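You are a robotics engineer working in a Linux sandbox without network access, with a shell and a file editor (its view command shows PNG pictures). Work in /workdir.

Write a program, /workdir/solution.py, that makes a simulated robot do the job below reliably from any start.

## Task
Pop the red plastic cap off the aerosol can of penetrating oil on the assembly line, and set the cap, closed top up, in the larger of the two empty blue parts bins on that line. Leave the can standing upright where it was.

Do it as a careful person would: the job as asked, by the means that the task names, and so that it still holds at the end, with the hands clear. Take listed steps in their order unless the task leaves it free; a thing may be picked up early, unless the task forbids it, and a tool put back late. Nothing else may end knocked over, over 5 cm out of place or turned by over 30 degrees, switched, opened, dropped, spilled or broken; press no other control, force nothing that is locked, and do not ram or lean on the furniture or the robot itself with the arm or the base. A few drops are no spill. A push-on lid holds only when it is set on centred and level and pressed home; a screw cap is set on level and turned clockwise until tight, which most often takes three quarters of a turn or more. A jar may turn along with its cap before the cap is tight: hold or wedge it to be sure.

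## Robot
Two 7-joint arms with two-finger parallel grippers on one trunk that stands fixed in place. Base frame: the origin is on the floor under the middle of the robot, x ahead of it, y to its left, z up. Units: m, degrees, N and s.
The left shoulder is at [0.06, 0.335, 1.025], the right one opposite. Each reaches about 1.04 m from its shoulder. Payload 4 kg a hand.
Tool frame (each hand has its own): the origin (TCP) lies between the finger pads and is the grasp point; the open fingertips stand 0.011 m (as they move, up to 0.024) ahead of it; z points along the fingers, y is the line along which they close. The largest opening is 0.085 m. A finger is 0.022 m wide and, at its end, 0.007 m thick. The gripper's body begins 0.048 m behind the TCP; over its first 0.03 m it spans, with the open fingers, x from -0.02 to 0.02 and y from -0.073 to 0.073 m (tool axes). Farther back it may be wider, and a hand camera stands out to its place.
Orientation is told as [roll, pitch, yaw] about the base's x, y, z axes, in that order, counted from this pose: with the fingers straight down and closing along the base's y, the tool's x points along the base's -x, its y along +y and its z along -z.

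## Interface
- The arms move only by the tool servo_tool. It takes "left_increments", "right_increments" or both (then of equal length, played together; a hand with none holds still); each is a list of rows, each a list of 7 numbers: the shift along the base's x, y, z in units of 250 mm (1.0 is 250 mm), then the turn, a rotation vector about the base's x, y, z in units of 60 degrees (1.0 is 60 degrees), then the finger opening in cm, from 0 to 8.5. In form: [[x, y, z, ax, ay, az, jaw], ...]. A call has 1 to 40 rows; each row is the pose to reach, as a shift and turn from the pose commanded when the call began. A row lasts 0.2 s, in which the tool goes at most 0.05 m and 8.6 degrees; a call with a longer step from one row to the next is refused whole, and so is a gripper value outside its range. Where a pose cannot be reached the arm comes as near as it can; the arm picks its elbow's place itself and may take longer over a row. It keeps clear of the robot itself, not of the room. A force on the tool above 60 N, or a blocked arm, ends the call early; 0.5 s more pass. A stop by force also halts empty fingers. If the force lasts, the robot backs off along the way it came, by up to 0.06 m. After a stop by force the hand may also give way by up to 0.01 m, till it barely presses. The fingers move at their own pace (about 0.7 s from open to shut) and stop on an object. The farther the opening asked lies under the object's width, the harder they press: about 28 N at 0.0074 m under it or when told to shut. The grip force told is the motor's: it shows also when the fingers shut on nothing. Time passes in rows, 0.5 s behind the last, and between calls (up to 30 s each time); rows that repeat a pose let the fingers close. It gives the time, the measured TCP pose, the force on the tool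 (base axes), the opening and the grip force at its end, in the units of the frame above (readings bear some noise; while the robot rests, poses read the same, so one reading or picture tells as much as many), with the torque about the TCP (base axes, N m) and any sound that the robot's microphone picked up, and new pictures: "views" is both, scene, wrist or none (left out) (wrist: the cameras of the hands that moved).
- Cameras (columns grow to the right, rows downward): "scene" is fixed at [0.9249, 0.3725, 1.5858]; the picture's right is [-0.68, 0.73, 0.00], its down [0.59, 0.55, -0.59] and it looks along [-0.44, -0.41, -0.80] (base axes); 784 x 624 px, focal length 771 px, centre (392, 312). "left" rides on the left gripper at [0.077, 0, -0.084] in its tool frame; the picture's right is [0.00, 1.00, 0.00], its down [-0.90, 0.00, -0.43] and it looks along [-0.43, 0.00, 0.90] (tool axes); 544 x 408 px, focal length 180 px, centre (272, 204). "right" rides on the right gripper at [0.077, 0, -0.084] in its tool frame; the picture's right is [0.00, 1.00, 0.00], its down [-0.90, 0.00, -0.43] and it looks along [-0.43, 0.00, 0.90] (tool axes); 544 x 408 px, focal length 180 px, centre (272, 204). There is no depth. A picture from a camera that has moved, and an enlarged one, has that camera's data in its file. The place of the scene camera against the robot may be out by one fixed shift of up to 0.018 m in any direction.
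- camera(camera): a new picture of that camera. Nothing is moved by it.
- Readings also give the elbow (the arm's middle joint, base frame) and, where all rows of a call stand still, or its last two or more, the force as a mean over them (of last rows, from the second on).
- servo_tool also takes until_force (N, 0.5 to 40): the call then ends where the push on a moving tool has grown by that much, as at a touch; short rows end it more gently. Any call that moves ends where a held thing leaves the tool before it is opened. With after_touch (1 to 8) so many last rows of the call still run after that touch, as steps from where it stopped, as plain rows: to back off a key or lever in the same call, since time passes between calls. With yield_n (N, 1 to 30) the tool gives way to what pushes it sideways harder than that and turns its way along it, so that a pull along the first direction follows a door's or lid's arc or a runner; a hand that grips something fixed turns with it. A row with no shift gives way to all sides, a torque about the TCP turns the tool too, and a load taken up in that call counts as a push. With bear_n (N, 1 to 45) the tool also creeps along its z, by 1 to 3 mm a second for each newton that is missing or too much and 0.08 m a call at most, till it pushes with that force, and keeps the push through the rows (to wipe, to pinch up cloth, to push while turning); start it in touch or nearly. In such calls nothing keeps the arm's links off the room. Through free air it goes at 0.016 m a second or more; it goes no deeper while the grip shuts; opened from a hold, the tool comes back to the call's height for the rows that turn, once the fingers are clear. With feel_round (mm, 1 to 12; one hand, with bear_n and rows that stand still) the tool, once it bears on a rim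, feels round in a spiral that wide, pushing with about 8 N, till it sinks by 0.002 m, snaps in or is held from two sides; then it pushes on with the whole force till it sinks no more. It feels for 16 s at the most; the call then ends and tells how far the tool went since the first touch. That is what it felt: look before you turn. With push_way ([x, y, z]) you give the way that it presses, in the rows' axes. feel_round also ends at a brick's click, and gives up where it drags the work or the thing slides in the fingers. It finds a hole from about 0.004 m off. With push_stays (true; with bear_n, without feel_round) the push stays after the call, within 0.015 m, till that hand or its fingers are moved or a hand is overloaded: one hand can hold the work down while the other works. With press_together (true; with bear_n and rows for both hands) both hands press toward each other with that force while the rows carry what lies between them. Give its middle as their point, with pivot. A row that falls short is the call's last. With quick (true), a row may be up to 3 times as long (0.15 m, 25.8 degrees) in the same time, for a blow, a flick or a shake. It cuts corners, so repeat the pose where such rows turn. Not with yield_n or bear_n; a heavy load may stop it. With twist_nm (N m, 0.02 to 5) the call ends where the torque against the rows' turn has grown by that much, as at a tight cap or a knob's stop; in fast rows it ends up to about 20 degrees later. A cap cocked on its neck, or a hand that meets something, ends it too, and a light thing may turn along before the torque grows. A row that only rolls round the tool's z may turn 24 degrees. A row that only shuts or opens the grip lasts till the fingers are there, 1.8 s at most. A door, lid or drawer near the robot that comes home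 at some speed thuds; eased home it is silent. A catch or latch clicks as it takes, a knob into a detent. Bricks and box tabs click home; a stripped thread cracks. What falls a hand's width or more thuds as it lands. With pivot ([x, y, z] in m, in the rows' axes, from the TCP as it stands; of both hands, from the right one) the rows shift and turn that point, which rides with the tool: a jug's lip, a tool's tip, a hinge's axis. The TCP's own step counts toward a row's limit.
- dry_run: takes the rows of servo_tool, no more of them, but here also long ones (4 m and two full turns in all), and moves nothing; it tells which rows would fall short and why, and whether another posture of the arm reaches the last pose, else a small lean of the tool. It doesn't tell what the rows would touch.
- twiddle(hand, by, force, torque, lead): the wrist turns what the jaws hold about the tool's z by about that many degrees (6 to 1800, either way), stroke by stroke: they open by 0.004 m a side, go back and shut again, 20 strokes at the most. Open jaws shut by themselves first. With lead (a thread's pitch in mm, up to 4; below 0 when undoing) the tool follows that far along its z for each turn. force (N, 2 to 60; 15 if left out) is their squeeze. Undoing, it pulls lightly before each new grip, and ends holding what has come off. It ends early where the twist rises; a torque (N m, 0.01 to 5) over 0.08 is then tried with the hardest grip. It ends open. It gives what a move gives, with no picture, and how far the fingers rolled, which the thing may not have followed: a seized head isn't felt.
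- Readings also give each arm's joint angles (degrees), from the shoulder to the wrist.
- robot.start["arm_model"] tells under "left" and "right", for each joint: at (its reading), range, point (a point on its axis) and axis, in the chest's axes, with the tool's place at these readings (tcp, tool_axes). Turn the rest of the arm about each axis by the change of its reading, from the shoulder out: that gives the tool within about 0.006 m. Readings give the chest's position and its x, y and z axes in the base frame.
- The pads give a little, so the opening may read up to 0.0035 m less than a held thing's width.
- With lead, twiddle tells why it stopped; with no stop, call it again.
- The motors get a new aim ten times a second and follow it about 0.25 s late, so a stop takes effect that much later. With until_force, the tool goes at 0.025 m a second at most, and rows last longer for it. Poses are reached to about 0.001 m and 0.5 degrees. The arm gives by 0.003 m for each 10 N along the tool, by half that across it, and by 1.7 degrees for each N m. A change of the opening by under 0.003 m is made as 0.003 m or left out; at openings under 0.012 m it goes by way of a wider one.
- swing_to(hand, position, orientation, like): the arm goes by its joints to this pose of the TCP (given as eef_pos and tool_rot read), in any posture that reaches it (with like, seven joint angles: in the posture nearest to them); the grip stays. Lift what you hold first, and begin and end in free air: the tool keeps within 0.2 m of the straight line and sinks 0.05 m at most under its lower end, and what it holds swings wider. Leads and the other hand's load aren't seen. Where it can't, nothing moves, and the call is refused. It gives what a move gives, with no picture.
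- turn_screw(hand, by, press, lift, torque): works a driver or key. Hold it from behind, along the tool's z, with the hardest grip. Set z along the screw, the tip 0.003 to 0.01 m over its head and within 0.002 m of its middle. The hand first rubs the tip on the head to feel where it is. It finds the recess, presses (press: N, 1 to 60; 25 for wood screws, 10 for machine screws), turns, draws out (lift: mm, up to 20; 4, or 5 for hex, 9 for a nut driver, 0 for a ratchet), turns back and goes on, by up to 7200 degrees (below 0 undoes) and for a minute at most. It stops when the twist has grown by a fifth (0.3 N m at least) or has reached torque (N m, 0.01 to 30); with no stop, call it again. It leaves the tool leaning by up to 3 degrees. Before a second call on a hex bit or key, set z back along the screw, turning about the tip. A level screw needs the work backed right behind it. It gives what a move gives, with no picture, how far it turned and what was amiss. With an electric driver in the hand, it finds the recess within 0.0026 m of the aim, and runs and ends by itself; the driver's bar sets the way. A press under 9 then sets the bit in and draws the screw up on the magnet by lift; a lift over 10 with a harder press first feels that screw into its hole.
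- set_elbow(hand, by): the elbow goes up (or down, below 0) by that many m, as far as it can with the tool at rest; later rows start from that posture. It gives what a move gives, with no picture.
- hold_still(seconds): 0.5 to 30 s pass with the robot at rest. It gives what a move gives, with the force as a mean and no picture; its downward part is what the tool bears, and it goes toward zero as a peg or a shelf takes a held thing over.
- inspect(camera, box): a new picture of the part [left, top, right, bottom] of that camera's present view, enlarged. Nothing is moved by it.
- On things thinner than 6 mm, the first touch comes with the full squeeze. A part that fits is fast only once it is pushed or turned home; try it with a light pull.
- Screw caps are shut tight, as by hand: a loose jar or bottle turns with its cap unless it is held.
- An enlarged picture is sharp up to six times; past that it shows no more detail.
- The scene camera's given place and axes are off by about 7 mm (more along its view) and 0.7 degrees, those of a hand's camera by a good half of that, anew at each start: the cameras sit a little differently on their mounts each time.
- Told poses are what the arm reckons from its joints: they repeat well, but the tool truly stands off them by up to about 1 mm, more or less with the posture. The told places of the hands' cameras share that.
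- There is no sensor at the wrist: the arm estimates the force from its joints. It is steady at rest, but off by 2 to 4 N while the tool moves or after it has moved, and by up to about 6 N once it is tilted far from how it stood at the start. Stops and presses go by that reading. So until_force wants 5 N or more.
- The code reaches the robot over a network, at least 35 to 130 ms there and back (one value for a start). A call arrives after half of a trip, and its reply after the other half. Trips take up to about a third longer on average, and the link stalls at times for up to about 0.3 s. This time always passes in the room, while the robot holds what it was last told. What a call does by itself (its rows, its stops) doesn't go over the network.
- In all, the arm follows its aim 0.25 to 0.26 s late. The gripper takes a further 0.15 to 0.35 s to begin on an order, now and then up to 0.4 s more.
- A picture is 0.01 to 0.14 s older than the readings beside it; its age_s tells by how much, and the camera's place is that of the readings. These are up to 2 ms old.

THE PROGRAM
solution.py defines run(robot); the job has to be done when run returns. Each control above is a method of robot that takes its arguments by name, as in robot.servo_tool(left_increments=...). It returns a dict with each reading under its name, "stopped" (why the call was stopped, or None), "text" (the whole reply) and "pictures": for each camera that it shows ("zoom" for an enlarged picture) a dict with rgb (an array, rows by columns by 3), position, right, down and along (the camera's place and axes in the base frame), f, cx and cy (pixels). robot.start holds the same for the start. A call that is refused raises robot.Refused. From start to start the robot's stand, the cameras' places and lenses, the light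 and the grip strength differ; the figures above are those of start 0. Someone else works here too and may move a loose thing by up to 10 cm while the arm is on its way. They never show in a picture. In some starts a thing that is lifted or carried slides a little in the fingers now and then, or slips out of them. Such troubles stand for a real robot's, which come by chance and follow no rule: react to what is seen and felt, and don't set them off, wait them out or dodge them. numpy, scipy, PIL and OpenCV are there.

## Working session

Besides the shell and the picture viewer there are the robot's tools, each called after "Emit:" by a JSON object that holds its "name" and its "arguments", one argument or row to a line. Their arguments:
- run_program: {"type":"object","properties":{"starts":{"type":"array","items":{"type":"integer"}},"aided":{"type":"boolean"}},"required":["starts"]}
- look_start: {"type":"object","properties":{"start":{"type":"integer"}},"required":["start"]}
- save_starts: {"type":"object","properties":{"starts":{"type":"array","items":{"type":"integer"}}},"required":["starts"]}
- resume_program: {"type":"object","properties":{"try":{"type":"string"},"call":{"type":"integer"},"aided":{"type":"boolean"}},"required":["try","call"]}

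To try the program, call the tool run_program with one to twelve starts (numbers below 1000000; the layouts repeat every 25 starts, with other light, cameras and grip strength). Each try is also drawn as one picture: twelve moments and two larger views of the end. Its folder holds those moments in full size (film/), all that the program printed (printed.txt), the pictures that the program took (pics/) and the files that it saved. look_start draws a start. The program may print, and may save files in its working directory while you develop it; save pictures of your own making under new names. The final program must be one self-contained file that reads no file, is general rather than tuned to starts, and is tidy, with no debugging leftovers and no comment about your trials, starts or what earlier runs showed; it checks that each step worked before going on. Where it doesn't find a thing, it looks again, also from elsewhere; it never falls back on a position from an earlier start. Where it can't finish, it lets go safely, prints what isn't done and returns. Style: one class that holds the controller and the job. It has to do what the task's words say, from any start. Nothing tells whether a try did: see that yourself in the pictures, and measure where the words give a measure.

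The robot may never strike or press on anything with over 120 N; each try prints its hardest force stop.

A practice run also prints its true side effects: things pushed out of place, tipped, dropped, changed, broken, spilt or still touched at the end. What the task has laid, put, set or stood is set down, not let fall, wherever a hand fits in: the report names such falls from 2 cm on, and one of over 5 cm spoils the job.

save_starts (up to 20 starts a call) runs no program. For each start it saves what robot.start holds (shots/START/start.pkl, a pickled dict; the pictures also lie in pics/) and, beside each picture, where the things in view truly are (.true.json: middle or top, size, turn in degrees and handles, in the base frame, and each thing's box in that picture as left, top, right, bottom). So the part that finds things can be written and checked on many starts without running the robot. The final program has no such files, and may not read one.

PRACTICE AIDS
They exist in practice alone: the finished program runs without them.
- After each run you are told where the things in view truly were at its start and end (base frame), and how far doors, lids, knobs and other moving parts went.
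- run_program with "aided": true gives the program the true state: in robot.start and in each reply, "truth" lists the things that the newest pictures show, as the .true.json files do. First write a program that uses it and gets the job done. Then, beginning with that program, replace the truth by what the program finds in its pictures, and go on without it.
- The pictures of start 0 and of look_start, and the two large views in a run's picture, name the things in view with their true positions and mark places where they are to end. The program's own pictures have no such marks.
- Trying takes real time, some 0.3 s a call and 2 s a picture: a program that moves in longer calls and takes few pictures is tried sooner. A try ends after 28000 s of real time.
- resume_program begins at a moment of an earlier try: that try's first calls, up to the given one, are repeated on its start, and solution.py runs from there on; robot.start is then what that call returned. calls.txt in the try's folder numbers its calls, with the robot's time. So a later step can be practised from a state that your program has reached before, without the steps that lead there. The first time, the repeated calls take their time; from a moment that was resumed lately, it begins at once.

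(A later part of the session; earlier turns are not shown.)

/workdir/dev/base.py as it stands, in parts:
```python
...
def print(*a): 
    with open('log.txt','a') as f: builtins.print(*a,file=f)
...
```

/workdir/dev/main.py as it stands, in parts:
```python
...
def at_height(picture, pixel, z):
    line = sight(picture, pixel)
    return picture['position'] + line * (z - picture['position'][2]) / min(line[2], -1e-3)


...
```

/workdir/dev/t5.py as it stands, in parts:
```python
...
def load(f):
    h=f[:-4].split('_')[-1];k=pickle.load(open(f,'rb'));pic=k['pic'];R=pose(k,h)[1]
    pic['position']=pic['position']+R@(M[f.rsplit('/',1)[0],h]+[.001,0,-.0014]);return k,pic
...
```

```bash
cd /workdir && for r in 008 009 010 011 012 013; do echo == $r; ls runs/${r}_start7 | tr '\n' ' '; echo; cat runs/${r}_start7/*.txt | grep -v '^ *[0-9]*[ :.]* *servo' | cut -c1-200 | tail -14; done
```

```text
== 008
calls.txt film film.png pics printed.txt solution.py 
>> pull 0.002 dz 0.0002 FL [ 0.3 -0.1 -2.8] FR [-0.2 -0.   0.1] TL [0.03, 0.23, 0.39] TR [0.07, 0.28, -0.04] [0.1, 44.0, 164.0] [0.94, 0.09, 0.933] 0 [0.94, 0.09, 0.861] 0 None None
>> pull 0.004 dz 0.0003 FL [ 0.1  0.2 -4.5] FR [ 0.2 -0.3  2.4] TL [-0.02, 0.21, 0.36] TR [-0.01, 0.37, -0.07] [0.1, 43.9, 164.0] [0.94, 0.09, 0.933] 0 [0.94, 0.09, 0.861] 0 None None
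>> pull 0.006 dz 0.0002 FL [-1.   0.2 -5.2] FR [0.5 0.4 2.3] TL [-0.12, -0.06, 0.28] TR [0.01, 0.13, -0.09] [0.1, 43.9, 164.0] [0.94, 0.09, 0.933] 0 [0.94, 0.09, 0.861] 0 None None
>> pull 0.008 dz 0.0002 FL [-0.3  0.4 -5.4] FR [ 1.  -0.6  2.2] TL [-0.07, -0.03, 0.38] TR [0.17, 0.24, 0.2] [0.1, 43.8, 164.0] [0.94, 0.09, 0.933] 0 [0.94, 0.09, 0.861] 0 None None
>> roll 1 dz 0.0005 FL [-0.1 -0.3 -4.8] FR [0.5 0.4 2.5] TL [-0.59, 0.06, 0.19] TR [0.4, 0.15, 0.04] [-0.6, 43.7, 163.6] [0.94, 0.09, 0.933] 1 [0.94, 0.09, 0.861] 1 None None
>> roll 2 dz 0.0006 FL [-0.9 -1.2 -4.4] FR [2.5 1.1 1.7] TL [-0.25, 0.37, 0.56] TR [0.2, 0.18, -0.03] [-1.4, 43.8, 163.1] [0.94, 0.089, 0.933] 1 [0.94, 0.09, 0.861] 1 None None
>> roll 3 dz 0.0010 FL [-1.4 -1.6 -5.3] FR [2.  1.6 3.1] TL [-0.65, 0.04, 0.58] TR [0.26, 0.44, 0.01] [-2.4, 43.9, 162.4] [0.939, 0.088, 0.934] 2 [0.94, 0.09, 0.862] 2 None None
>> roll 4 dz 0.0011 FL [-2.6 -1.2 -5.8] FR [2.7 1.7 3. ] TL [-0.89, 0.22, 0.66] TR [0.56, 0.28, -0.17] [-3.4, 43.9, 161.7] [0.939, 0.087, 0.934] 2 [0.94, 0.09, 0.862] 2 None None
>> roll 5 dz 0.0011 FL [-3.  -2.4 -5.2] FR [3.5 2.8 2.6] TL [-0.65, 0.09, 0.45] TR [0.28, 0.45, 0.11] [-4.4, 43.9, 160.9] [0.938, 0.086, 0.934] 3 [0.94, 0.09, 0.862] 3 None None
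>> roll 6 dz 0.0017 FL [-3.5 -2.6 -4.8] FR [4.2 2.6 3.3] TL [-1.09, 0.62, 0.49] TR [0.78, 0.11, 0.13] [-5.4, 43.6, 160.2] [0.938, 0.086, 0.935] 4 [0.94, 0.089, 0.863] 3 None None
>> roll 7 dz 0.0019 FL [-3.1 -3.6 -5. ] FR [4.8 2.7 3.5] TL [-0.96, 0.52, 0.34] TR [0.75, 0.65, 0.31] [-6.6, 43.4, 159.3] [0.937, 0.085, 0.935] 4 [0.94, 0.089, 0.863] 4 None None
>> roll 8 dz 0.0022 FL [-4.9 -3.3 -6. ] FR [5.2 3.  2.7] TL [-1.05, 0.49, 0.48] TR [0.9, 0.09, 0.19] [-7.4, 43.6, 158.7] [0.936, 0.083, 0.935] 5 [0.94, 0.088, 0.863] 5 None None
>> roll 9 dz 0.0023 FL [-6.6 -3.3 -5.6] FR [6.  2.8 3.7] TL [-1.31, 0.38, 0.35] TR [0.95, 0.39, 0.34] [-8.3, 43.4, 158.2] [0.936, 0.082, 0.935] 5 [0.94, 0.088, 0.863] 5 None None
>> roll 10 dz 0.0026 FL [-5.6 -3.  -4.9] FR [6.8 3.3 3.9] TL [-1.5, 0.77, 0.25] TR [1.01, 0.46, 0.26] [-9.4, 43.5, 157.4] [0.936, 0.081, 0.935] 6 [0.94, 0.088, 0.864] 6 None None
== 009
calls.txt film film.png log.txt printed.txt solution.py 
>> step 1 dz 0.0005 FL [-2.   0.2 -5.5] FR [0.5 0.4 0.2] TL [-0.71 -0.34  0.02] TR [ 0.49 -0.06 -0.16] [0.94, 0.09, 0.933] 0 [0.941, 0.09, 0.861] 0 None None
>> step 2 dz 0.0004 FL [-0.6 -1.6 -5.1] FR [1.7 0.2 2.7] TL [-0.98  0.16 -0.3 ] TR [ 0.61 -0.05  0.54] [0.94, 0.089, 0.933] 1 [0.941, 0.088, 0.861] 1 None None
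>> step 3 dz 0.0007 FL [-1.4 -1.5 -5.9] FR [0.8 1.3 1.3] TL [-1.23  0.01  0.1 ] TR [ 0.83 -0.14 -0.11] [0.94, 0.087, 0.933] 1 [0.941, 0.087, 0.861] 1 None None
>> step 4 dz 0.0011 FL [-2.7 -2.8 -5.5] FR [3.  1.5 1.5] TL [-1.28  0.21  0.07] TR [ 1.03 -0.12  0.14] [0.939, 0.086, 0.934] 2 [0.941, 0.086, 0.862] 2 None None
>> step 5 dz 0.0014 FL [-4.7 -3.2 -5. ] FR [4.  3.1 2.3] TL [-1.44  0.14  0.02] TR [0.75 0.19 0.04] [0.939, 0.085, 0.934] 3 [0.942, 0.084, 0.862] 3 None None
>> step 6 dz 0.0018 FL [-5.6 -2.1 -4.5] FR [5.5 3.8 2.7] TL [-1.73  0.33 -0.11] TR [0.87 0.3  0.02] [0.939, 0.083, 0.934] 3 [0.943, 0.082, 0.862] 3 None None
>> step 7 dz 0.0022 FL [-6.3 -3.  -4.2] FR [6.9 4.8 3.3] TL [-1.68  0.5  -0.07] TR [ 0.9   0.5  -0.12] [0.938, 0.081, 0.935] 4 [0.943, 0.081, 0.863] 4 None None
>> step 8 dz 0.0024 FL [-7.9 -4.  -3.7] FR [8.5 3.2 2.4] TL [-1.68  0.49 -0.1 ] TR [1.15 0.53 0.2 ] [0.937, 0.08, 0.935] 5 [0.943, 0.079, 0.863] 5 None None
>> step 9 dz 0.0027 FL [-9.6 -4.5 -4.5] FR [10.1  4.9  2.7] TL [-1.81  0.52 -0.14] TR [1.06 0.7  0.14] [0.937, 0.079, 0.935] 6 [0.944, 0.078, 0.864] 6 None None
>> step 10 dz 0.0033 FL [-11.5  -4.8  -4.1] FR [11.2  6.1  1.4] TL [-1.78  0.45 -0.14] TR [1.15 0.75 0.07] [0.936, 0.078, 0.936] 7 [0.944, 0.076, 0.864] 7 None None
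>> step 11 dz 0.0047 FL [-9.9 -3.7 -4.7] FR [10.4  4.4  3. ] TL [-1.57  0.35 -0.26] TR [0.94 0.65 0.25] [0.935, 0.079, 0.936] 8 [0.944, 0.076, 0.864] 8 None None
>> step 12 dz 0.0055 FL [-8.  -2.1 -4.3] FR [8.  3.6 3.4] TL [-1.68  0.35 -0.46] TR [0.95 0.62 0.28] [0.935, 0.079, 0.936] 8 [0.944, 0.075, 0.865] 8 None None
>> step 13 dz 0.0065 FL [-9.8 -3.6 -3.5] FR [9.3 3.6 2.8] TL [-1.51  0.43 -0.47] TR [0.95 0.57 0.43] [0.934, 0.08, 0.936] 9 [0.944, 0.074, 0.865] 9 None None
>> step 14 dz 0.0160 FL [-0.2 -2.   2.2] FR [1.7 2.9 6.3] TL [ 0.02 -0.13  0.  ] TR [0.05 0.02 0.22] [0.936, 0.087, 0.945] 9 [0.942, 0.078, 0.866] 11 pop None
== 010
calls.txt film film.png log.txt printed.txt solution.py 
>> pull dz 0.0002 FL [ 1.   0.1 -5.9] FR [-0.7 -1.2  3.4] TL [-0.11 -0.44 -0.08] TR [-0.2   0.32  0.21] [0.94, 0.091, 0.933] 0 [0.94, 0.091, 0.861] 0 None None
>> hold dz 0.0001 FL [ 0.4  0.5 -4.1] FR [-0.3 -0.7  2.8] TL [-0.13 -0.05 -0.13] TR [-0.09 -0.04  0.1 ] [0.94, 0.09, 0.933] 0 [0.94, 0.091, 0.861] 0 None None
>> hold dz 0.0000 FL [ 1.2  0.8 -4.3] FR [ 0.2 -1.9  2.5] TL [-0.05 -0.01 -0.17] TR [-0.1  -0.08  0.42] [0.94, 0.091, 0.933] 0 [0.94, 0.091, 0.861] 0 None None
>> hold dz 0.0000 FL [ 0.6  0.9 -5.5] FR [ 0.9 -2.3  2.3] TL [-0.09 -0.11 -0.11] TR [-0.05 -0.1   0.52] [0.94, 0.091, 0.933] 0 [0.94, 0.091, 0.861] 0 None None
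>> twist 5 dz 0.0001 FL [-1.   0.4 -5.5] FR [-0.7 -1.6  2. ] TL [-0.26 -0.01 -0.14] TR [ 0.07 -0.28  0.34] [0.94, 0.091, 0.933] 0 [0.94, 0.091, 0.861] 0 None None
>> twist 5 dz 0.0000 FL [ 0.8 -0.1 -4.4] FR [ 0.3 -0.9  0.4] TL [-0.34  0.13 -0.22] TR [ 0.28 -0.57  0.44] [0.94, 0.09, 0.933] 0 [0.94, 0.091, 0.861] 0 None None
>> twist 5 dz -0.0001 FL [-0.1 -0.6 -5.1] FR [-0.1 -0.7  3.1] TL [ 0.04 -0.29 -0.02] TR [-0.1  -0.18  0.28] [0.94, 0.09, 0.933] 0 [0.94, 0.091, 0.861] 0 None None
>> twist -10 dz 0.0001 FL [ 0.4 -0.3 -5.2] FR [0.2 1.  2.6] TL [-0.18  0.01  0.09] TR [-0.11 -0.4  -0.05] [0.94, 0.09, 0.933] 0 [0.94, 0.09, 0.861] 0 None None
>> twist -10 dz 0.0002 FL [-0.2 -0.7 -6.3] FR [1.3 0.6 1.9] TL [0.   0.1  0.03] TR [ 0.16 -0.37  0.04] [0.939, 0.091, 0.933] 1 [0.94, 0.09, 0.861] 0 None None
>> twist -10 dz 0.0002 FL [-0.3 -0.5 -3.8] FR [ 0.5 -0.4  3. ] TL [-0.06 -0.07 -0.13] TR [-0.03 -0.14  0.13] [0.94, 0.09, 0.933] 0 [0.94, 0.09, 0.861] 0 None None
>> twist 10 dz 0.0003 FL [-2.  -1.1 -4. ] FR [1.1 0.2 4.5] TL [-0.11 -0.03 -0.39] TR [0.   0.15 0.43] [0.94, 0.09, 0.933] 0 [0.939, 0.09, 0.861] 0 None None
>> twist 5 dz 0.0002 FL [-0.7 -0.5 -5.3] FR [ 0.9 -0.4  4.7] TL [-0.18 -0.02 -0.31] TR [-0.02  0.08  0.42] [0.94, 0.09, 0.933] 0 [0.939, 0.09, 0.861] 0 None None
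>> rock 4 dz 0.0010 FL [-3.1 -0.7 -4.5] FR [2.3 0.3 2.5] TL [-1.    0.35 -0.21] TR [ 0.82 -0.11  0.51] [0.939, 0.087, 0.934] 2 [0.939, 0.089, 0.862] 2 None None
>> rock -8 dz 0.0065 FL [ 0.7  0.  -1.1] FR [0.8 0.2 2. ] TL [ 0.07 -0.16  0.02] TR [-0.08 -0.27  0.26] [0.941, 0.092, 0.939] 4 [0.94, 0.09, 0.861] 0 pop None
== 011
calls.txt film film.png log.txt printed.txt solution.py 
1 3.0 s servo_tool
2 6.4 s servo_tool
3 9.7 s servo_tool
4 12.3 s servo_tool
5 14.7 s servo_tool
6 17.4 s servo_tool
7 19.8 s servo_tool
8 20.9 s hold_still
9 22.3 s servo_tool
10 23.6 s servo_tool
>> pull dz 0.0002 FL [ 1.   0.1 -5.9] FR [-0.7 -1.2  3.4] TL [-0.11 -0.44 -0.08] TR [-0.2   0.32  0.21] [0.94, 0.091, 0.933] 0 [0.94, 0.091, 0.861] 0 None None
>> az 164 1 dz 0.0194 FL [-0.2 -0.4  0.6] FR [-1.8 -1.4  1.9] TL [ 0.11 -0.13  0.02] TR [-0.05 -0.36 -0.04] [0.941, 0.089, 0.952] 1 [0.94, 0.09, 0.861] 0 pop None
== 012
calls.txt film film.png log.txt printed.txt solution.py 
17 35.8 s servo_tool
18 37.5 s servo_tool
19 39.1 s servo_tool
>> pull dz 0.0002 FL [ 1.   0.1 -5.9] FR [-0.7 -1.2  3.4] TL [-0.11 -0.44 -0.08] TR [-0.2   0.32  0.21] [0.94, 0.091, 0.933] 0 [0.94, 0.091, 0.861] 0 None None
>> az 74 1 dz 0.0002 FL [ 1.9 -0.2 -5.8] FR [-1.3  0.5  4.2] TL [ 0.02 -0.21 -0.02] TR [-0.37 -0.09 -0.05] [0.941, 0.09, 0.933] 0 [0.94, 0.091, 0.861] 0 None None
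>> az 74 2 dz 0.0002 FL [ 0.1 -0.1 -5.8] FR [-0.2 -0.2  3.1] TL [-0.18 -0.45 -0.12] TR [-0.21  0.02  0.01] [0.942, 0.09, 0.933] 1 [0.941, 0.09, 0.861] 0 None None
>> az 74 3 dz 0.0002 FL [-1.6  0.  -4.5] FR [ 2.  -0.1  3.8] TL [ 0.08 -0.29 -0.07] TR [-0.21 -0.07  0.21] [0.942, 0.09, 0.933] 1 [0.941, 0.09, 0.861] 1 None None
>> az 74 4 dz 0.0005 FL [-1.3  0.1 -4.1] FR [ 0.4 -0.8  3. ] TL [ 0.01 -0.41 -0.18] TR [-0.18  0.12  0.13] [0.942, 0.09, 0.933] 1 [0.941, 0.09, 0.861] 1 None None
>> az 74 5 dz 0.0003 FL [-1.3  1.1 -3.7] FR [ 1.4 -1.7  3.5] TL [ 0.09 -0.53  0.1 ] TR [0.04 0.08 0.11] [0.941, 0.09, 0.933] 1 [0.94, 0.09, 0.861] 0 None None
>> az 74 6 dz 0.0003 FL [-1.1  1.6 -3.8] FR [ 1.7 -1.6  3.5] TL [ 0.03 -0.22  0.  ] TR [ 0.06 -0.04  0.1 ] [0.941, 0.09, 0.933] 0 [0.94, 0.09, 0.861] 0 None None
>> az 74 7 dz 0.0002 FL [ 2.3 -0.3 -5.8] FR [-0.3 -1.5  4.2] TL [-0.02 -0.4   0.03] TR [-0.13 -0.02  0.11] [0.94, 0.091, 0.933] 0 [0.94, 0.091, 0.861] 0 None None
>> az 74 8 dz 0.0001 FL [ 1.5  1.5 -2.4] FR [-0.3 -2.4  4.1] TL [ 0.17 -0.32 -0.05] TR [-0.05 -0.27  0.29] [0.939, 0.092, 0.933] 0 [0.939, 0.092, 0.861] 0 None None
>> az 74 9 dz 0.0000 FL [ 5.8  1.9 -4.4] FR [-4.7 -3.   5.4] TL [ 0.03 -0.48 -0.09] TR [-0.14 -0.25  0.15] [0.937, 0.092, 0.933] 0 [0.938, 0.092, 0.861] 0 None None
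>> az 74 10 dz 0.0000 FL [ 6.7  1.1 -5.5] FR [-5.  -2.2  5.9] TL [ 0.09 -0.53 -0.04] TR [-0.1  -0.29  0.2 ] [0.936, 0.093, 0.933] 0 [0.936, 0.094, 0.861] 0 None None
== 013
calls.txt film film.png log.txt printed.txt solution.py 
17 31.7 s servo_tool
18 32.9 s servo_tool
19 34.1 s servo_tool
>> pull dz 0.0002 FL [ 1.   0.1 -5.9] FR [-0.7 -1.2  3.4] TL [-0.11 -0.44 -0.08] TR [-0.2   0.32  0.21] [0.94, 0.091, 0.933] 0 [0.94, 0.091, 0.861] 0 None None
>> az 254 1 dz 0.0002 FL [ 0.2 -0.6 -4. ] FR [0.  1.  3.6] TL [ 0.19  0.15 -0.03] TR [-0.46 -0.31  0.01] [0.939, 0.091, 0.933] 0 [0.94, 0.091, 0.861] 0 None None
>> az 254 2 dz 0.0002 FL [ 2.5 -0.9 -4.8] FR [-0.3  1.2  3. ] TL [ 0.04  0.43 -0.05] TR [-0.33 -0.74  0.06] [0.939, 0.091, 0.933] 1 [0.939, 0.091, 0.861] 1 None None
>> az 254 3 dz 0.0005 FL [ 3.1 -1.1 -5.5] FR [-1.3 -0.2  2.4] TL [-0.09  0.13 -0.04] TR [-0.22 -0.55  0.22] [0.938, 0.091, 0.933] 1 [0.939, 0.091, 0.861] 1 None None
>> az 254 4 dz 0.0007 FL [ 1.6 -0.7 -4.9] FR [-1.9  0.7  3. ] TL [ 0.11  0.12 -0.08] TR [-0.3  -0.47  0.09] [0.938, 0.091, 0.933] 1 [0.939, 0.091, 0.861] 1 None None
>> az 254 5 dz 0.0007 FL [ 3.3 -1.1 -4.3] FR [-2.4  0.8  3.2] TL [0.12 0.47 0.06] TR [-0.31 -0.86  0.03] [0.938, 0.091, 0.933] 1 [0.939, 0.091, 0.861] 1 None None
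>> az 254 6 dz 0.0006 FL [ 3.2 -1.3 -5.5] FR [-2.8  0.5  3.8] TL [0.13 0.28 0.06] TR [-0.43 -0.69 -0.03] [0.937, 0.091, 0.934] 1 [0.939, 0.091, 0.861] 1 None None
>> az 254 7 dz 0.0006 FL [ 3.2 -1.4 -7. ] FR [-2.5  0.2  3.3] TL [0.03 0.32 0.06] TR [-0.32 -0.86  0.05] [0.937, 0.091, 0.934] 2 [0.939, 0.091, 0.862] 1 None None
>> az 254 8 dz 0.0006 FL [ 2.5 -2.7 -6.8] FR [-2.5  0.7  3.8] TL [0.16 0.21 0.27] TR [-0.4  -0.67 -0.02] [0.937, 0.091, 0.934] 2 [0.939, 0.091, 0.862] 1 None None
>> az 254 9 dz 0.0004 FL [ 2.2 -2.7 -7.3] FR [-3.8  0.2  4.4] TL [0.14 0.08 0.22] TR [-0.4  -0.68  0.01] [0.936, 0.092, 0.934] 2 [0.938, 0.092, 0.862] 2 None None
>> az 254 10 dz 0.0007 FL [ 3.3 -1.9 -7.1] FR [-3.3  0.9  4.4] TL [0.06 0.28 0.08] TR [-0.46 -0.65  0.02] [0.936, 0.092, 0.934] 2 [0.938, 0.092, 0.862] 2 None None
```

```bash
cd /workdir && sed -n 18,30p runs/026_start7/calls.txt; cat > solution.py <<'EOF'
import numpy as np
from scipy.spatial.transform import Rotation as Rot
def run(robot):
    def note(tag,r):
        T={t['name']:t for t in r.get('truth') or []}
        print(tag,'zL',r['left_eef_pos'][2],'zR',r['right_eef_pos'][2],'FL',r['left_force'],'FR',r['right_force'],'TL',r['left_wrist_torque'],r.get('heard'),r['stopped'],[(T[k]['centre'],T[k]['tilt']) for k in ('lid','penetrating oil can') if k in T])
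        return 'pop' in str(r.get('heard'))
    def row(dz): return [0,0,dz/0.25,0,0,0,0]
    if note('pull',robot.servo_tool(left_increments=[row(0.012*(i+1)/8) for i in range(8)])): return
    if note('hold',robot.hold_still(seconds=3)): return
    for up,n in ((0.016,4),(0.016,2),(0.016,1)):
        if note('lift',robot.servo_tool(left_increments=[row(0.008*(i+1)/4) for i in range(4)],right_increments=[row(up*(i+1)/4) for i in range(4)])): return
        if note('tug',robot.servo_tool(right_increments=[row(-up*(i+1)/n) for i in range(n)])): return
        if note('back',robot.servo_tool(left_increments=[row(-0.008*(i+1)/4) for i in range(4)])): return
EOF
```

```text
18 33.0 s servo_tool
19 33.0 s camera
20 34.8 s servo_tool
21 34.9 s camera
22 37.1 s servo_tool
23 39.5 s servo_tool
24 41.3 s servo_tool
25 43.0 s servo_tool
26 44.8 s servo_tool
27 46.6 s servo_tool
28 48.4 s servo_tool
29 50.2 s servo_tool
30 52.0 s servo_tool
```

Emit:
{"name": "resume_program", "arguments": {
  "try": "runs/026_start7",
  "call": 22,
  "aided": true
}}

```text
start 7: the program ran to its end; ended at 55 s after 11 calls; force stops 0; side effects: store lubricant can is still touched; store lubricant can/cap is still touched; picture: runs/027_start7/film.png
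truly, at the start (base frame, m): penetrating oil can middle [0.94, 0.09, 0.861], turned 0.0 degrees
truly, at the end (base frame, m): penetrating oil can middle [0.941, 0.09, 0.861], turned 0.0 degrees; lid middle [0.941, 0.091, 0.933], turned -1.0 degrees; parts bin middle [1.065, -0.145, 0.81], turned 0.0 degrees; pump body middle [1.204, 0.071, 0.907], turned -93.0 degrees; parts bin middle [1.0, 0.409, 0.817], turned 0.0 degrees; pump body middle [1.218, 0.321, 0.907], turned -93.0 degrees; pump casing middle [1.24, -0.18, 0.92], turned -90.0 degrees
truly, parts that move: marking machine head slides from -7 (shut) to 22 (open) mm: 0 at the start, 0 to 0 on the way, 0 at the end; assembly line stop button slides from 0 (shut) to 10 (open) mm: 0 at the start, 0 to 0 on the way, 0 at the end
pull zL 0.949 zR 0.8284 FL [-0.3, -2.1, -4.3] FR [0.4, -1.3, 6.3] TL [0.18, -0.27, 0.39] None None [([0.943, 0.09, 0.933], 0), ([0.943, 0.09, 0.861], 0)]
hold zL 0.9489 zR 0.8284 FL [-0.3, -2.5, -4.1] FR [-0.1, -0.9, 6.3] TL [0.34, -0.32, 0.49] None None [([0.943, 0.09, 0.933], 0), ([0.943, 0.09, 0.861], 0)]
lift zL 0.9575 zR 0.8369 FL [0.0, -1.0, -5.9] FR [1.9, -2.7, 0.7] TL [0.05, 0.01, 0.37] None None [([0.942, 0.09, 0.942], 0), ([0.941, 0.09, 0.87], 0)]
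tug zL 0.9488 zR 0.8283 FL [-0.4, -0.7, -5.4] FR [2.4, -1.5, 7.3] TL [0.17, -0.55, 0.56] None None [([0.943, 0.091, 0.933], 0), ([0.942, 0.091, 0.861], 0)]
back zL 0.9488 zR 0.8283 FL [1.2, -1.2, -5.9] FR [-1.3, -4.0, 7.3] TL [0.15, -0.03, 0.35] None None [([0.942, 0.09, 0.933], 0), ([0.942, 0.09, 0.861], 0)]
lift zL 0.9587 zR 0.8382 FL [0.9, -2.3, -6.6] FR [1.0, -3.6, 0.8] TL [0.17, 0.11, 0.22] None None [([0.941, 0.09, 0.943], 1), ([0.941, 0.089, 0.871], 0)]
tug zL 0.949 zR 0.8282 FL [-1.1, -0.3, -5.1] FR [-0.6, -3.2, 7.2] TL [0.27, -0.5, 0.29] None None [([0.942, 0.09, 0.933], 0), ([0.942, 0.09, 0.861], 0)]
back zL 0.949 zR 0.8282 FL [0.8, 0.6, -3.7] FR [0.3, -3.2, 4.7] TL [0.28, 0.28, 0.3] None None [([0.942, 0.091, 0.933], 0), ([0.942, 0.09, 0.861], 0)]
lift zL 0.9583 zR 0.8377 FL [-1.3, 0.5, -6.5] FR [0.9, -4.2, 0.5] TL [0.22, 0.06, 0.31] None None [([0.941, 0.09, 0.942], 1), ([0.941, 0.089, 0.87], 1)]
tug zL 0.9486 zR 0.8281 FL [4.1, 1.0, -7.2] FR [-1.8, -4.0, 6.6] TL [0.01, -0.06, 0.2] None None [([0.942, 0.09, 0.933], 0), ([0.941, 0.09, 0.861], 0)]
back zL 0.9485 zR 0.8281 FL [0.6, 1.3, -4.9] FR [-1.3, -3.5, 4.3] TL [0.13, 0.18, 0.34] None None [([0.941, 0.091, 0.933], 0), ([0.941, 0.09, 0.861], 0)]
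```

```bash
cd /workdir && cat > dev/exph.py <<'EOF'
import numpy as np
from scipy.spatial.transform import Rotation as Rot
def note(tag,r):
    T={t['name']:t for t in r.get('truth') or []}
    print(tag,'L',r['left_eef_pos'],r['left_tool_rot'],'FL',r['left_force'],'FR',r['right_force'],'TL',r['left_wrist_torque'],r.get('heard') or '',r['stopped'] or '',[(T[k]['centre'][2],T[k]['tilt']) for k in ('lid','penetrating oil can') if k in T])
    return 'pop' in str(r.get('heard'))
def row(dz): return [0,0,dz/0.25,0,0,0,0]
def rock(az,deg,arm=0.038):
    w=np.array([np.cos(np.radians(az)),np.sin(np.radians(az)),0])*deg; d=Rot.from_rotvec(w,degrees=True).apply([0,0,arm])-[0,0,arm]
    return [*(d/0.25),*(w/60),0]
EOF
cat dev/exph.py - > solution.py <<'EOF'
def run(robot):
    r=robot.servo_tool(left_increments=[row(0.012*(i+1)/8) for i in range(8)]);note('pull',r);print(r['text'][:1500]);print(r['left_joint angles'])
    r=robot.servo_tool(left_increments=[row(0.02*(i+1)/8) for i in range(8)])
    if note('pull more',r): return
    print(r['text'][:300]);print(r['left_joint angles'])
    r=robot.servo_tool(left_increments=[row(0)]*15,bear_n=30,push_way=[0,0,1])
    if note('bear',r): return
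    print(r['text'][:500]);print(r['left_joint angles'])
EOF
```

```text
(no output)
```

Emit:
{"name": "resume_program", "arguments": {
  "try": "runs/026_start7",
  "call": 22,
  "aided": true
}}

```text
start 7: the program ran to its end; ended at 45 s after 3 calls; force stops 0; side effects: store lubricant can is still touched; store lubricant can/cap is still touched; picture: runs/028_start7/film.png
truly, at the start (base frame, m): penetrating oil can middle [0.94, 0.09, 0.861], turned 0.0 degrees
truly, at the end (base frame, m): penetrating oil can middle [0.942, 0.091, 0.862], turned 0.0 degrees; lid middle [0.939, 0.083, 1.01], turned -1.0 degrees; parts bin middle [1.065, -0.145, 0.81], turned 0.0 degrees; pump body middle [1.204, 0.071, 0.907], turned -93.0 degrees; parts bin middle [1.0, 0.409, 0.817], turned 0.0 degrees; pump body middle [1.218, 0.321, 0.907], turned -93.0 degrees; pump casing middle [1.24, -0.18, 0.92], turned -90.0 degrees
pull L [0.9416, 0.0889, 0.949] [-0.4, 43.1, 164.7] FL [-0.3, -2.1, -4.3] FR [0.4, -1.3, 6.3] TL [0.18, -0.27, 0.39]   [(0.933, 0), (0.861, 0)]
clock: 39.3
left_eef_pos: [0.9416, 0.0889, 0.949]
left_tool_rot: [-0.4, 43.1, 164.7]
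left_force: [-0.3, -2.1, -4.3]
left_wrist_torque: [0.18, -0.27, 0.39]
left_gripper_width: 0.0651
left_grip_force: 44.0
left_joint angles: [15.5, 67.4, 0.9, 24.6, -0.4, 44.9, -0.2]
left_elbow: [0.4361, 0.2312, 1.186]
right_eef_pos: [0.9418, 0.0899, 0.8284]
right_tool_rot: [0.0, 75.2, -142.7]
right_force: [0.4, -1.3, 6.3]
right_wrist_torque: [0.05, 0.33, 0.36]
right_gripper_width: 0.0655
right_grip_force: 44.1
right_joint angles: [8.6, 90.5, -49.7, 36.6, 49.4, -8.4, 6.4]
right_elbow: [0.4769, -0.2738, 1.0259]
left joints allow a turn about the tool's z of: [180.0, -180.0]
chest position: [-0.0, 0.0001, 1.0247]
chest axes: [[1.0, 0.0, 0.0], [0.0, 1.0, 0.0], [0.0, 0.0, 1.0]]
[15.5, 67.4, 0.9, 24.6, -0.4, 44.9, -0.2]
pull more L [0.9415, 0.0892, 0.949] [-0.4, 42.0, 164.7] FL [-1.0, -2.5, -0.6] FR [1.3, -0.8, 0.6] TL [0.17, 0.02, 0.44]  stopped in row 8 (left hand): the arm was blocked; the commanded pose is now the measured one [(0.933, 0), (0.861, 0)]
clock: 42.0
left_eef_pos: [0.9415, 0.0892, 0.949]
left_tool_rot: [-0.4, 42.0, 164.7]
left_force: [-1.0, -2.5, -0.6]
left_wrist_torque: [0.17, 0.02, 0.44]
left_gripper_width: 0.0651
left_grip_force: 43.4
left_joint angles: [15.5, 68.8, 1.0, 20.8, -0.5, 48.4, -0.2]
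left_elbow: [0.44, 0.23, 1.1769]
rig
[15.5, 68.8, 1.0, 20.8, -0.5, 48.4, -0.2]
bear L [0.9393, 0.0836, 1.0245] [0.0, 43.6, 164.9] FL [-2.0, -4.1, 5.4] FR [3.0, -2.9, 0.0] TL [0.29, 0.4, 0.43] pop  [(1.006, 8), (0.862, 2)]
```

```bash
cd /workdir && tail -c 900 runs/028_start7/printed.txt | head -5; cat dev/exph.py - > solution.py <<'EOF'
def run(robot):
    for k in range(8):
        r=robot.servo_tool(left_increments=[row(0)]*1,bear_n=15,push_way=[0,0,1])
        p=note('bear',r);print('   ',r['clock'],r['left_joint angles'],[l for l in r['text'].split('\n') if ':' not in l[:22]])
        if p: return
EOF
```

```text
tool's z of: [180.0, -180.0]
chest position: [-0.0, 0.0001, 1.0247]
chest axes: [[1.0, 0.0, 0.0], [0.0, 1.0, 0.0], [0.0, 0.0, 1.0]]
[15.5, 67.4, 0.9, 24.6, -0.4, 44.9, -0.2]
pull more L [0.9415, 0.0892, 0.949] [-0.4, 42.0, 164.7] FL [-1.0, -2.5, -0.6] FR [1.3, -0.8, 0.6] TL [0.17, 0.02, 0.44]  stopped in row 8 (left hand): the arm was blocked; the commanded pose is now the measured one [(0.933, 0), (0.861, 0)]
```

Emit:
{"name": "resume_program", "arguments": {
  "try": "runs/026_start7",
  "call": 22,
  "aided": true
}}

```text
start 7: the program ran to its end; ended at 44 s after 8 calls; force stops 0; side effects: store lubricant can is still touched; store lubricant can/cap is still touched; picture: runs/029_start7/film.png
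truly, at the start (base frame, m): penetrating oil can middle [0.94, 0.09, 0.861], turned 0.0 degrees
truly, at the end (base frame, m): penetrating oil can middle [0.943, 0.09, 0.861], turned 0.0 degrees; lid middle [0.943, 0.09, 0.933], turned 0.0 degrees; parts bin middle [1.065, -0.145, 0.81], turned 0.0 degrees; pump body middle [1.204, 0.071, 0.907], turned -93.0 degrees; parts bin middle [1.0, 0.409, 0.817], turned 0.0 degrees; pump body middle [1.218, 0.321, 0.907], turned -93.0 degrees; pump casing middle [1.24, -0.18, 0.92], turned -90.0 degrees
bear L [0.9412, 0.0891, 0.949] [-0.2, 43.3, 164.8] FL [0.2, -1.2, -5.8] FR [-0.6, -1.6, 6.0] TL [0.02, -0.18, 0.32]   [(0.933, 0), (0.861, 0)]
    37.9 [15.4, 67.1, 0.8, 25.5, -0.5, 44.1, -0.1] ["left joints allow a turn about the tool's z of: [180.0, -180.0]"]
bear L [0.9414, 0.089, 0.949] [-0.3, 43.2, 164.8] FL [-1.3, -0.9, -5.0] FR [2.7, -0.4, 5.3] TL [0.02, -0.25, 0.31]   [(0.933, 0), (0.861, 0)]
    38.6 [15.5, 67.3, 0.8, 25.1, -0.5, 44.5, -0.1] ["left joints allow a turn about the tool's z of: [180.0, -180.0]"]
bear L [0.9419, 0.089, 0.9489] [-0.3, 43.1, 164.7] FL [-1.5, -0.7, -4.6] FR [2.1, -0.7, 4.5] TL [-0.02, -0.21, 0.32]   [(0.933, 0), (0.861, 0)]
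    39.4 [15.5, 67.5, 0.9, 24.5, -0.5, 45.0, -0.1] ["left joints allow a turn about the tool's z of: [180.0, -180.0]"]
bear L [0.9419, 0.089, 0.949] [-0.3, 42.9, 164.7] FL [-1.5, -0.5, -4.7] FR [2.4, -0.6, 5.2] TL [-0.09, -0.3, 0.3]   [(0.933, 0), (0.861, 0)]
    40.2 [15.5, 67.7, 0.9, 23.8, -0.5, 45.6, -0.2] ["left joints allow a turn about the tool's z of: [180.0, -180.0]"]
bear L [0.9419, 0.0891, 0.9489] [-0.4, 42.7, 164.7] FL [-0.6, -0.7, -4.8] FR [1.3, -0.8, 4.9] TL [-0.13, -0.29, 0.29]   [(0.933, 0), (0.861, 0)]
    41.0 [15.5, 68.0, 0.9, 23.1, -0.5, 46.3, -0.2] ["left joints allow a turn about the tool's z of: [180.0, -180.0]"]
bear L [0.9418, 0.0891, 0.9489] [-0.4, 42.4, 164.7] FL [-0.6, -0.7, -4.6] FR [1.7, -1.0, 5.2] TL [-0.08, -0.33, 0.26]   [(0.933, 0), (0.861, 0)]
    41.8 [15.5, 68.3, 0.9, 22.4, -0.5, 47.0, -0.2] ["left joints allow a turn about the tool's z of: [180.0, -180.0]"]
bear L [0.9417, 0.0894, 0.9489] [-0.5, 42.1, 164.7] FL [-0.3, -0.9, -1.0] FR [2.3, -1.4, 0.6] TL [0.02, 0.11, 0.31]  stopped in row 1 (left hand): the arm was blocked; the commanded pose is now the measured one [(0.933, 0), (0.861, 0)]
    43.1 [15.5, 68.6, 1.0, 21.4, -0.4, 47.9, -0.2] ["left joints allow a turn about the tool's z of: [180.0, -180.0]", 'stopped in row 1 (left hand): the arm was blocked; the commanded pose is now the measured one']
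bear L [0.9419, 0.0894, 0.9496] [-0.5, 42.0, 164.7] FL [0.3, -1.8, -2.0] FR [1.5, -1.4, 0.5] TL [0.04, 0.07, 0.37]   [(0.934, 0), (0.861, 0)]
    43.9 [15.5, 68.9, 1.0, 20.5, -0.5, 48.6, -0.2] ["left joints allow a turn about the tool's z of: [180.0, -180.0]"]
```

```bash
cd /workdir && cat dev/exph.py - > solution.py <<'EOF'
def run(robot):
    note('pull',robot.servo_tool(left_increments=[row(0.008*(i+1)/4) for i in range(4)]))
    for k in range(8):
        if note('rock',robot.servo_tool(left_increments=[rock(164,1.5*t) for t in (.5,1)])): return
EOF
```

```text
(no output)
```

Emit:
{"name": "resume_program", "arguments": {
  "try": "runs/026_start7",
  "call": 22,
  "aided": true
}}

```text
start 7: the program ran to its end; ended at 47 s after 9 calls; force stops 0; side effects: store lubricant can is still touched; store lubricant can/cap is still touched; picture: runs/030_start7/film.png
truly, at the start (base frame, m): penetrating oil can middle [0.94, 0.09, 0.861], turned 0.0 degrees
truly, at the end (base frame, m): penetrating oil can middle [0.945, 0.094, 0.864], turned 0.0 degrees; lid middle [0.949, 0.102, 0.936], turned -1.0 degrees; parts bin middle [1.065, -0.145, 0.81], turned 0.0 degrees; pump body middle [1.204, 0.071, 0.907], turned -93.0 degrees; parts bin middle [1.0, 0.409, 0.817], turned 0.0 degrees; pump body middle [1.218, 0.321, 0.907], turned -93.0 degrees; pump casing middle [1.24, -0.18, 0.92], turned -90.0 degrees
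pull L [0.9413, 0.089, 0.949] [-0.3, 43.2, 164.7] FL [-1.0, -1.6, -4.8] FR [1.6, -1.1, 4.5] TL [0.09, -0.06, 0.43]   [(0.933, 0), (0.861, 0)]
rock L [0.942, 0.0903, 0.9491] [0.4, 43.2, 165.3] FL [1.7, -1.1, -5.9] FR [0.8, -1.5, 6.3] TL [0.5, -0.11, 0.24]   [(0.933, 1), (0.861, 0)]
rock L [0.9426, 0.0923, 0.9496] [1.5, 43.2, 166.0] FL [0.8, -0.7, -5.0] FR [0.5, -1.8, 7.0] TL [0.9, -0.26, 0.29]   [(0.934, 1), (0.861, 1)]
rock L [0.943, 0.0943, 0.95] [2.9, 43.2, 167.0] FL [0.8, 0.2, -5.8] FR [0.8, -1.8, 6.9] TL [1.32, -0.43, 0.39]   [(0.934, 2), (0.862, 2)]
rock L [0.9442, 0.0958, 0.9504] [4.1, 43.1, 167.8] FL [1.9, 0.4, -5.0] FR [0.8, -1.3, 7.5] TL [1.52, -0.45, 0.36]   [(0.934, 3), (0.862, 3)]
rock L [0.9454, 0.0978, 0.9509] [5.9, 43.1, 169.1] FL [3.2, 1.8, -4.4] FR [-2.2, -2.6, 8.3] TL [1.54, -0.44, 0.37]   [(0.935, 4), (0.863, 4)]
rock L [0.9463, 0.1001, 0.9511] [7.5, 43.0, 170.2] FL [6.2, 1.2, -5.9] FR [-5.2, -3.2, 9.5] TL [1.74, -0.67, 0.58]   [(0.935, 5), (0.863, 5)]
rock L [0.9473, 0.1017, 0.9514] [9.1, 43.2, 171.3] FL [6.1, 2.1, -5.8] FR [-5.3, -3.0, 9.3] TL [1.85, -0.7, 0.48]   [(0.935, 6), (0.864, 6)]
rock L [0.9485, 0.1038, 0.9521] [11.0, 43.0, 172.7] FL [7.9, 2.2, -5.6] FR [-6.2, -2.9, 9.0] TL [1.99, -0.69, 0.53]   [(0.936, 7), (0.864, 7)]
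```

```bash
cd /workdir && python - <<'EOF'
import sys,pickle,numpy as np
sys.path.insert(0,'dev')
from main import *
d=pickle.load(open('runs/025_start7/016_left.pkl','rb'))
for px in [(20,353),(330,338),(520,328)]: print(at_height(d['pic'],px,0.78).round(3))
EOF
cat dev/exph.py - > solution.py <<'EOF'
def run(robot):
    def rows(v,n): return [[*(np.array(v)*(i+1)/n/0.25),0,0,0,0] for i in range(n)]
    note('up',robot.servo_tool(left_increments=rows([0,0,0.005],3),right_increments=rows([0,0,0.013],3)))
    note('in',robot.servo_tool(left_increments=rows([-0.06,0,0],6),right_increments=rows([-0.06,0,0],6)))
    note('down',robot.servo_tool(left_increments=rows([0,0,-0.005],3),right_increments=rows([0,0,-0.013],3)))
    for k in range(6):
        if note('pull',robot.servo_tool(left_increments=[row(0.003*(i+1)/2) for i in range(2)])): return
    for k in range(3):
        if note('rock',robot.servo_tool(left_increments=[rock(164,1*t) for t in (.5,1,1,.5,0,0)])): return
EOF
```

```text
[0.805 0.737 0.78 ]
[0.805 0.201 0.78 ]
[ 0.806 -0.135  0.78 ]
```

Emit:
{"name": "resume_program", "arguments": {
  "try": "runs/026_start7",
  "call": 22,
  "aided": true
}}

```text
start 7: the program ran to its end; ended at 49 s after 10 calls; force stops 0; side effects: store lubricant can is still touched; store lubricant can/cap is still touched; picture: runs/031_start7/film.png
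truly, at the start (base frame, m): penetrating oil can middle [0.94, 0.09, 0.861], turned 0.0 degrees
truly, at the end (base frame, m): penetrating oil can middle [0.881, 0.09, 0.861], turned 0.0 degrees; lid middle [0.883, 0.09, 0.951], turned -1.0 degrees; parts bin middle [1.065, -0.145, 0.81], turned 0.0 degrees; parts bin middle [1.0, 0.409, 0.817], turned 0.0 degrees; pump body middle [1.204, 0.071, 0.907], turned -93.0 degrees; pump body middle [1.218, 0.321, 0.907], turned -93.0 degrees
up L [0.9404, 0.0887, 0.9526] [0.1, 43.0, 165.0] FL [-2.4, -2.1, -2.9] FR [3.9, -1.6, -2.5] TL [0.12, 0.21, 0.36]   [(0.937, 0), (0.864, 0)]
in L [0.8813, 0.0899, 0.9535] [0.2, 43.0, 165.2] FL [-3.4, -2.1, -3.4] FR [4.5, -2.2, -0.8] TL [0.14, 0.1, 0.36]   [(0.937, 1), (0.865, 1)]
down L [0.8816, 0.0897, 0.949] [-0.1, 43.3, 165.0] FL [-3.5, -1.5, -2.9] FR [3.1, -2.8, 5.6] TL [0.02, 0.0, 0.37]   [(0.933, 0), (0.861, 0)]
pull L [0.8817, 0.0896, 0.949] [-0.2, 43.2, 164.9] FL [-3.5, -1.4, -5.7] FR [5.0, -1.9, 5.6] TL [-0.01, -0.08, 0.38]   [(0.933, 0), (0.861, 0)]
pull L [0.8818, 0.0895, 0.949] [-0.2, 43.1, 164.9] FL [-3.5, -1.0, -7.3] FR [3.9, -2.1, 5.9] TL [0.0, 0.04, 0.35]   [(0.933, 0), (0.861, 0)]
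pull L [0.882, 0.0894, 0.949] [-0.3, 43.0, 164.8] FL [-2.3, -1.0, -8.0] FR [4.3, -2.1, 6.0] TL [0.0, 0.05, 0.38]   [(0.933, 0), (0.861, 0)]
pull L [0.8815, 0.0898, 0.949] [-0.3, 43.0, 164.9] FL [-2.1, -0.7, -7.0] FR [4.0, -2.1, 5.8] TL [0.0, 0.03, 0.36]   [(0.933, 0), (0.861, 0)]
pull L [0.8818, 0.0895, 0.949] [-0.4, 42.7, 164.8] FL [-0.6, -0.6, -7.8] FR [3.5, -2.6, 5.9] TL [0.0, 0.03, 0.35]   [(0.933, 0), (0.861, 0)]
pull L [0.8813, 0.0897, 0.949] [-0.4, 42.6, 164.8] FL [-0.9, -0.1, -7.4] FR [2.2, -2.6, 5.7] TL [-0.1, -0.2, 0.36]   [(0.933, 0), (0.861, 0)]
rock L [0.8814, 0.0891, 0.9665] [-0.2, 43.6, 164.6] FL [-2.0, -1.5, -1.5] FR [1.7, -4.2, 5.3] TL [-0.01, -0.19, 0.39] pop  [(0.95, 1), (0.861, 0)]
```

```bash
cd /workdir && for f in runs/025_start11 runs/025_start12 runs/023_start1; do echo == $f; grep -B3 "left the tool" $f/log.txt | grep play | sed -e "s/, ('pen'.*//" -e 's/F \[[^]]*\]//' -e 's/stopped in row/STOP/' | cut -c1-200; done
```

```text
== runs/025_start11
   play t=82.5 left 9 [0.9918, 0.1482, 1.0291] R(p15 h-36 x0.96 y0.00)  w 0.0653 q7 65.8   [('lid', [1.002, 0.141, 1.017], 180, 62.0)
   play t=84.3 left 6 [0.9261, 0.1711, 1.0492] R(p45 h-10 x0.71 y-0.00)  w 0.0653 q7 1.9   [('lid', [0.931, 0.17, 1.032], 150, 87.0)
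   play t=88.3 left 14 [0.8724, 0.1864, 1.0342] R(p57 h19 x0.02 y-0.54)  w 0.0 q7 55.7 thud STOP 11 (left hand): the held thing left the tool; the comma [('lid', [1.041, 0.236, 0.804], 179, -60.0)
   play t=166.6 left 4 [0.8536, 0.2073, 0.8241] R(p60 h-33 x-0.22 y0.45)  w 0.0653 q7 -53.1   [('lid', [0.859, 0.204, 0.813], 89, 175.0)
   play t=168.3 left 5 [0.826, 0.2103, 0.8759] R(p60 h-33 x-0.21 y0.45)  w 0.0648 q7 -50.8   [('lid', [0.832, 0.207, 0.864], 89, 174.0)
   play t=170.2 left 8 [0.8253, 0.2105, 1.0008] R(p60 h-32 x-0.21 y0.45)  w 0.0468 q7 -61.6 thud STOP 7 (left hand): the held thing left the tool; the comman [('lid', [0.85, 0.238, 0.81], 168, 162.0)
   play t=202.3 left 12 [0.834, 0.2262, 0.8143] R(p20 h-8 x0.94 y-0.00)  w 0.0852 q7 101.8   [('lid', [0.845, 0.224, 0.803], 180, 180.0)
   play t=204.8 left 4 [0.8342, 0.2257, 0.8143] R(p20 h-7 x0.94 y-0.00)  w 0.0653 q7 101.7   [('lid', [0.846, 0.225, 0.803], 180, -180.0)
   play t=206.3 left 5 [0.8072, 0.2311, 0.8675] R(p20 h-7 x0.94 y0.00)  w 0.0528 q7 100.9  STOP 5 (left hand): the held thing left the tool; the comman [('lid', [0.832, 0.224, 0.803], 180, -173.0)
   play t=242.1 left 9 [0.7944, 0.2317, 1.0294] R(p20 h-8 x0.94 y-0.00)  w 0.0648 q7 95.6   [('lid', [0.807, 0.231, 1.016], 177, -176.0)
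   play t=243.9 left 4 [0.8269, 0.2118, 1.0488] R(p45 h-9 x0.71 y-0.01)  w 0.0648 q7 45.1   [('lid', [0.832, 0.211, 1.031], 152, -176.0)
   play t=245.9 left 14 [0.8407, 0.2032, 1.04] R(p54 h3 x0.40 y-0.42)  w 0.01 q7 58.2 thud STOP 6 (left hand): the held thing left the tool; the comman [('lid', [0.783, 0.266, 0.803], 179, 160.0)
== runs/025_start12
   play t=167.4 left 12 [0.9256, 0.2026, 0.8156] R(p50 h-8 x0.65 y0.00)  w 0.0853 q7 13.3   [('lid', [0.926, 0.203, 0.803], 0, -8.0)
   play t=169.4 left 4 [0.9259, 0.2025, 0.8162] R(p50 h-8 x0.65 y0.00)  w 0.066 q7 13.3   [('lid', [0.926, 0.203, 0.803], 0, -8.0)
   play t=171.2 left 5 [0.9183, 0.2057, 0.8743] R(p50 h-8 x0.64 y-0.00)  w 0.046 q7 12.6  STOP 5 (left hand): the held thing left the tool; the comman [('lid', [0.881, 0.215, 0.803], 0, -37.0)
== runs/023_start1
   play t=76.2 left 4 [1.0136, 0.2004, 0.814] R(p20 h0 x0.94 y0.00)  w 0.0657 q7 -25.4   [('lid', [1.025, 0.2, 0.803], 180, -4.0)
   play t=77.9 left 5 [0.9871, 0.2002, 0.8686] R(p20 h1 x0.94 y0.00)  w 0.0657 q7 -24.2   [('lid', [0.998, 0.2, 0.858], 180, -4.0)
   play t=80.0 left 9 [0.9878, 0.2002, 0.9894] R(p20 h0 x0.94 y0.00)  w 0.0148 q7 -21.0 thud STOP 7 (left hand): the held thing left the tool; the comman [('lid', [0.998, 0.2, 0.858], 180, -4.0)
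```

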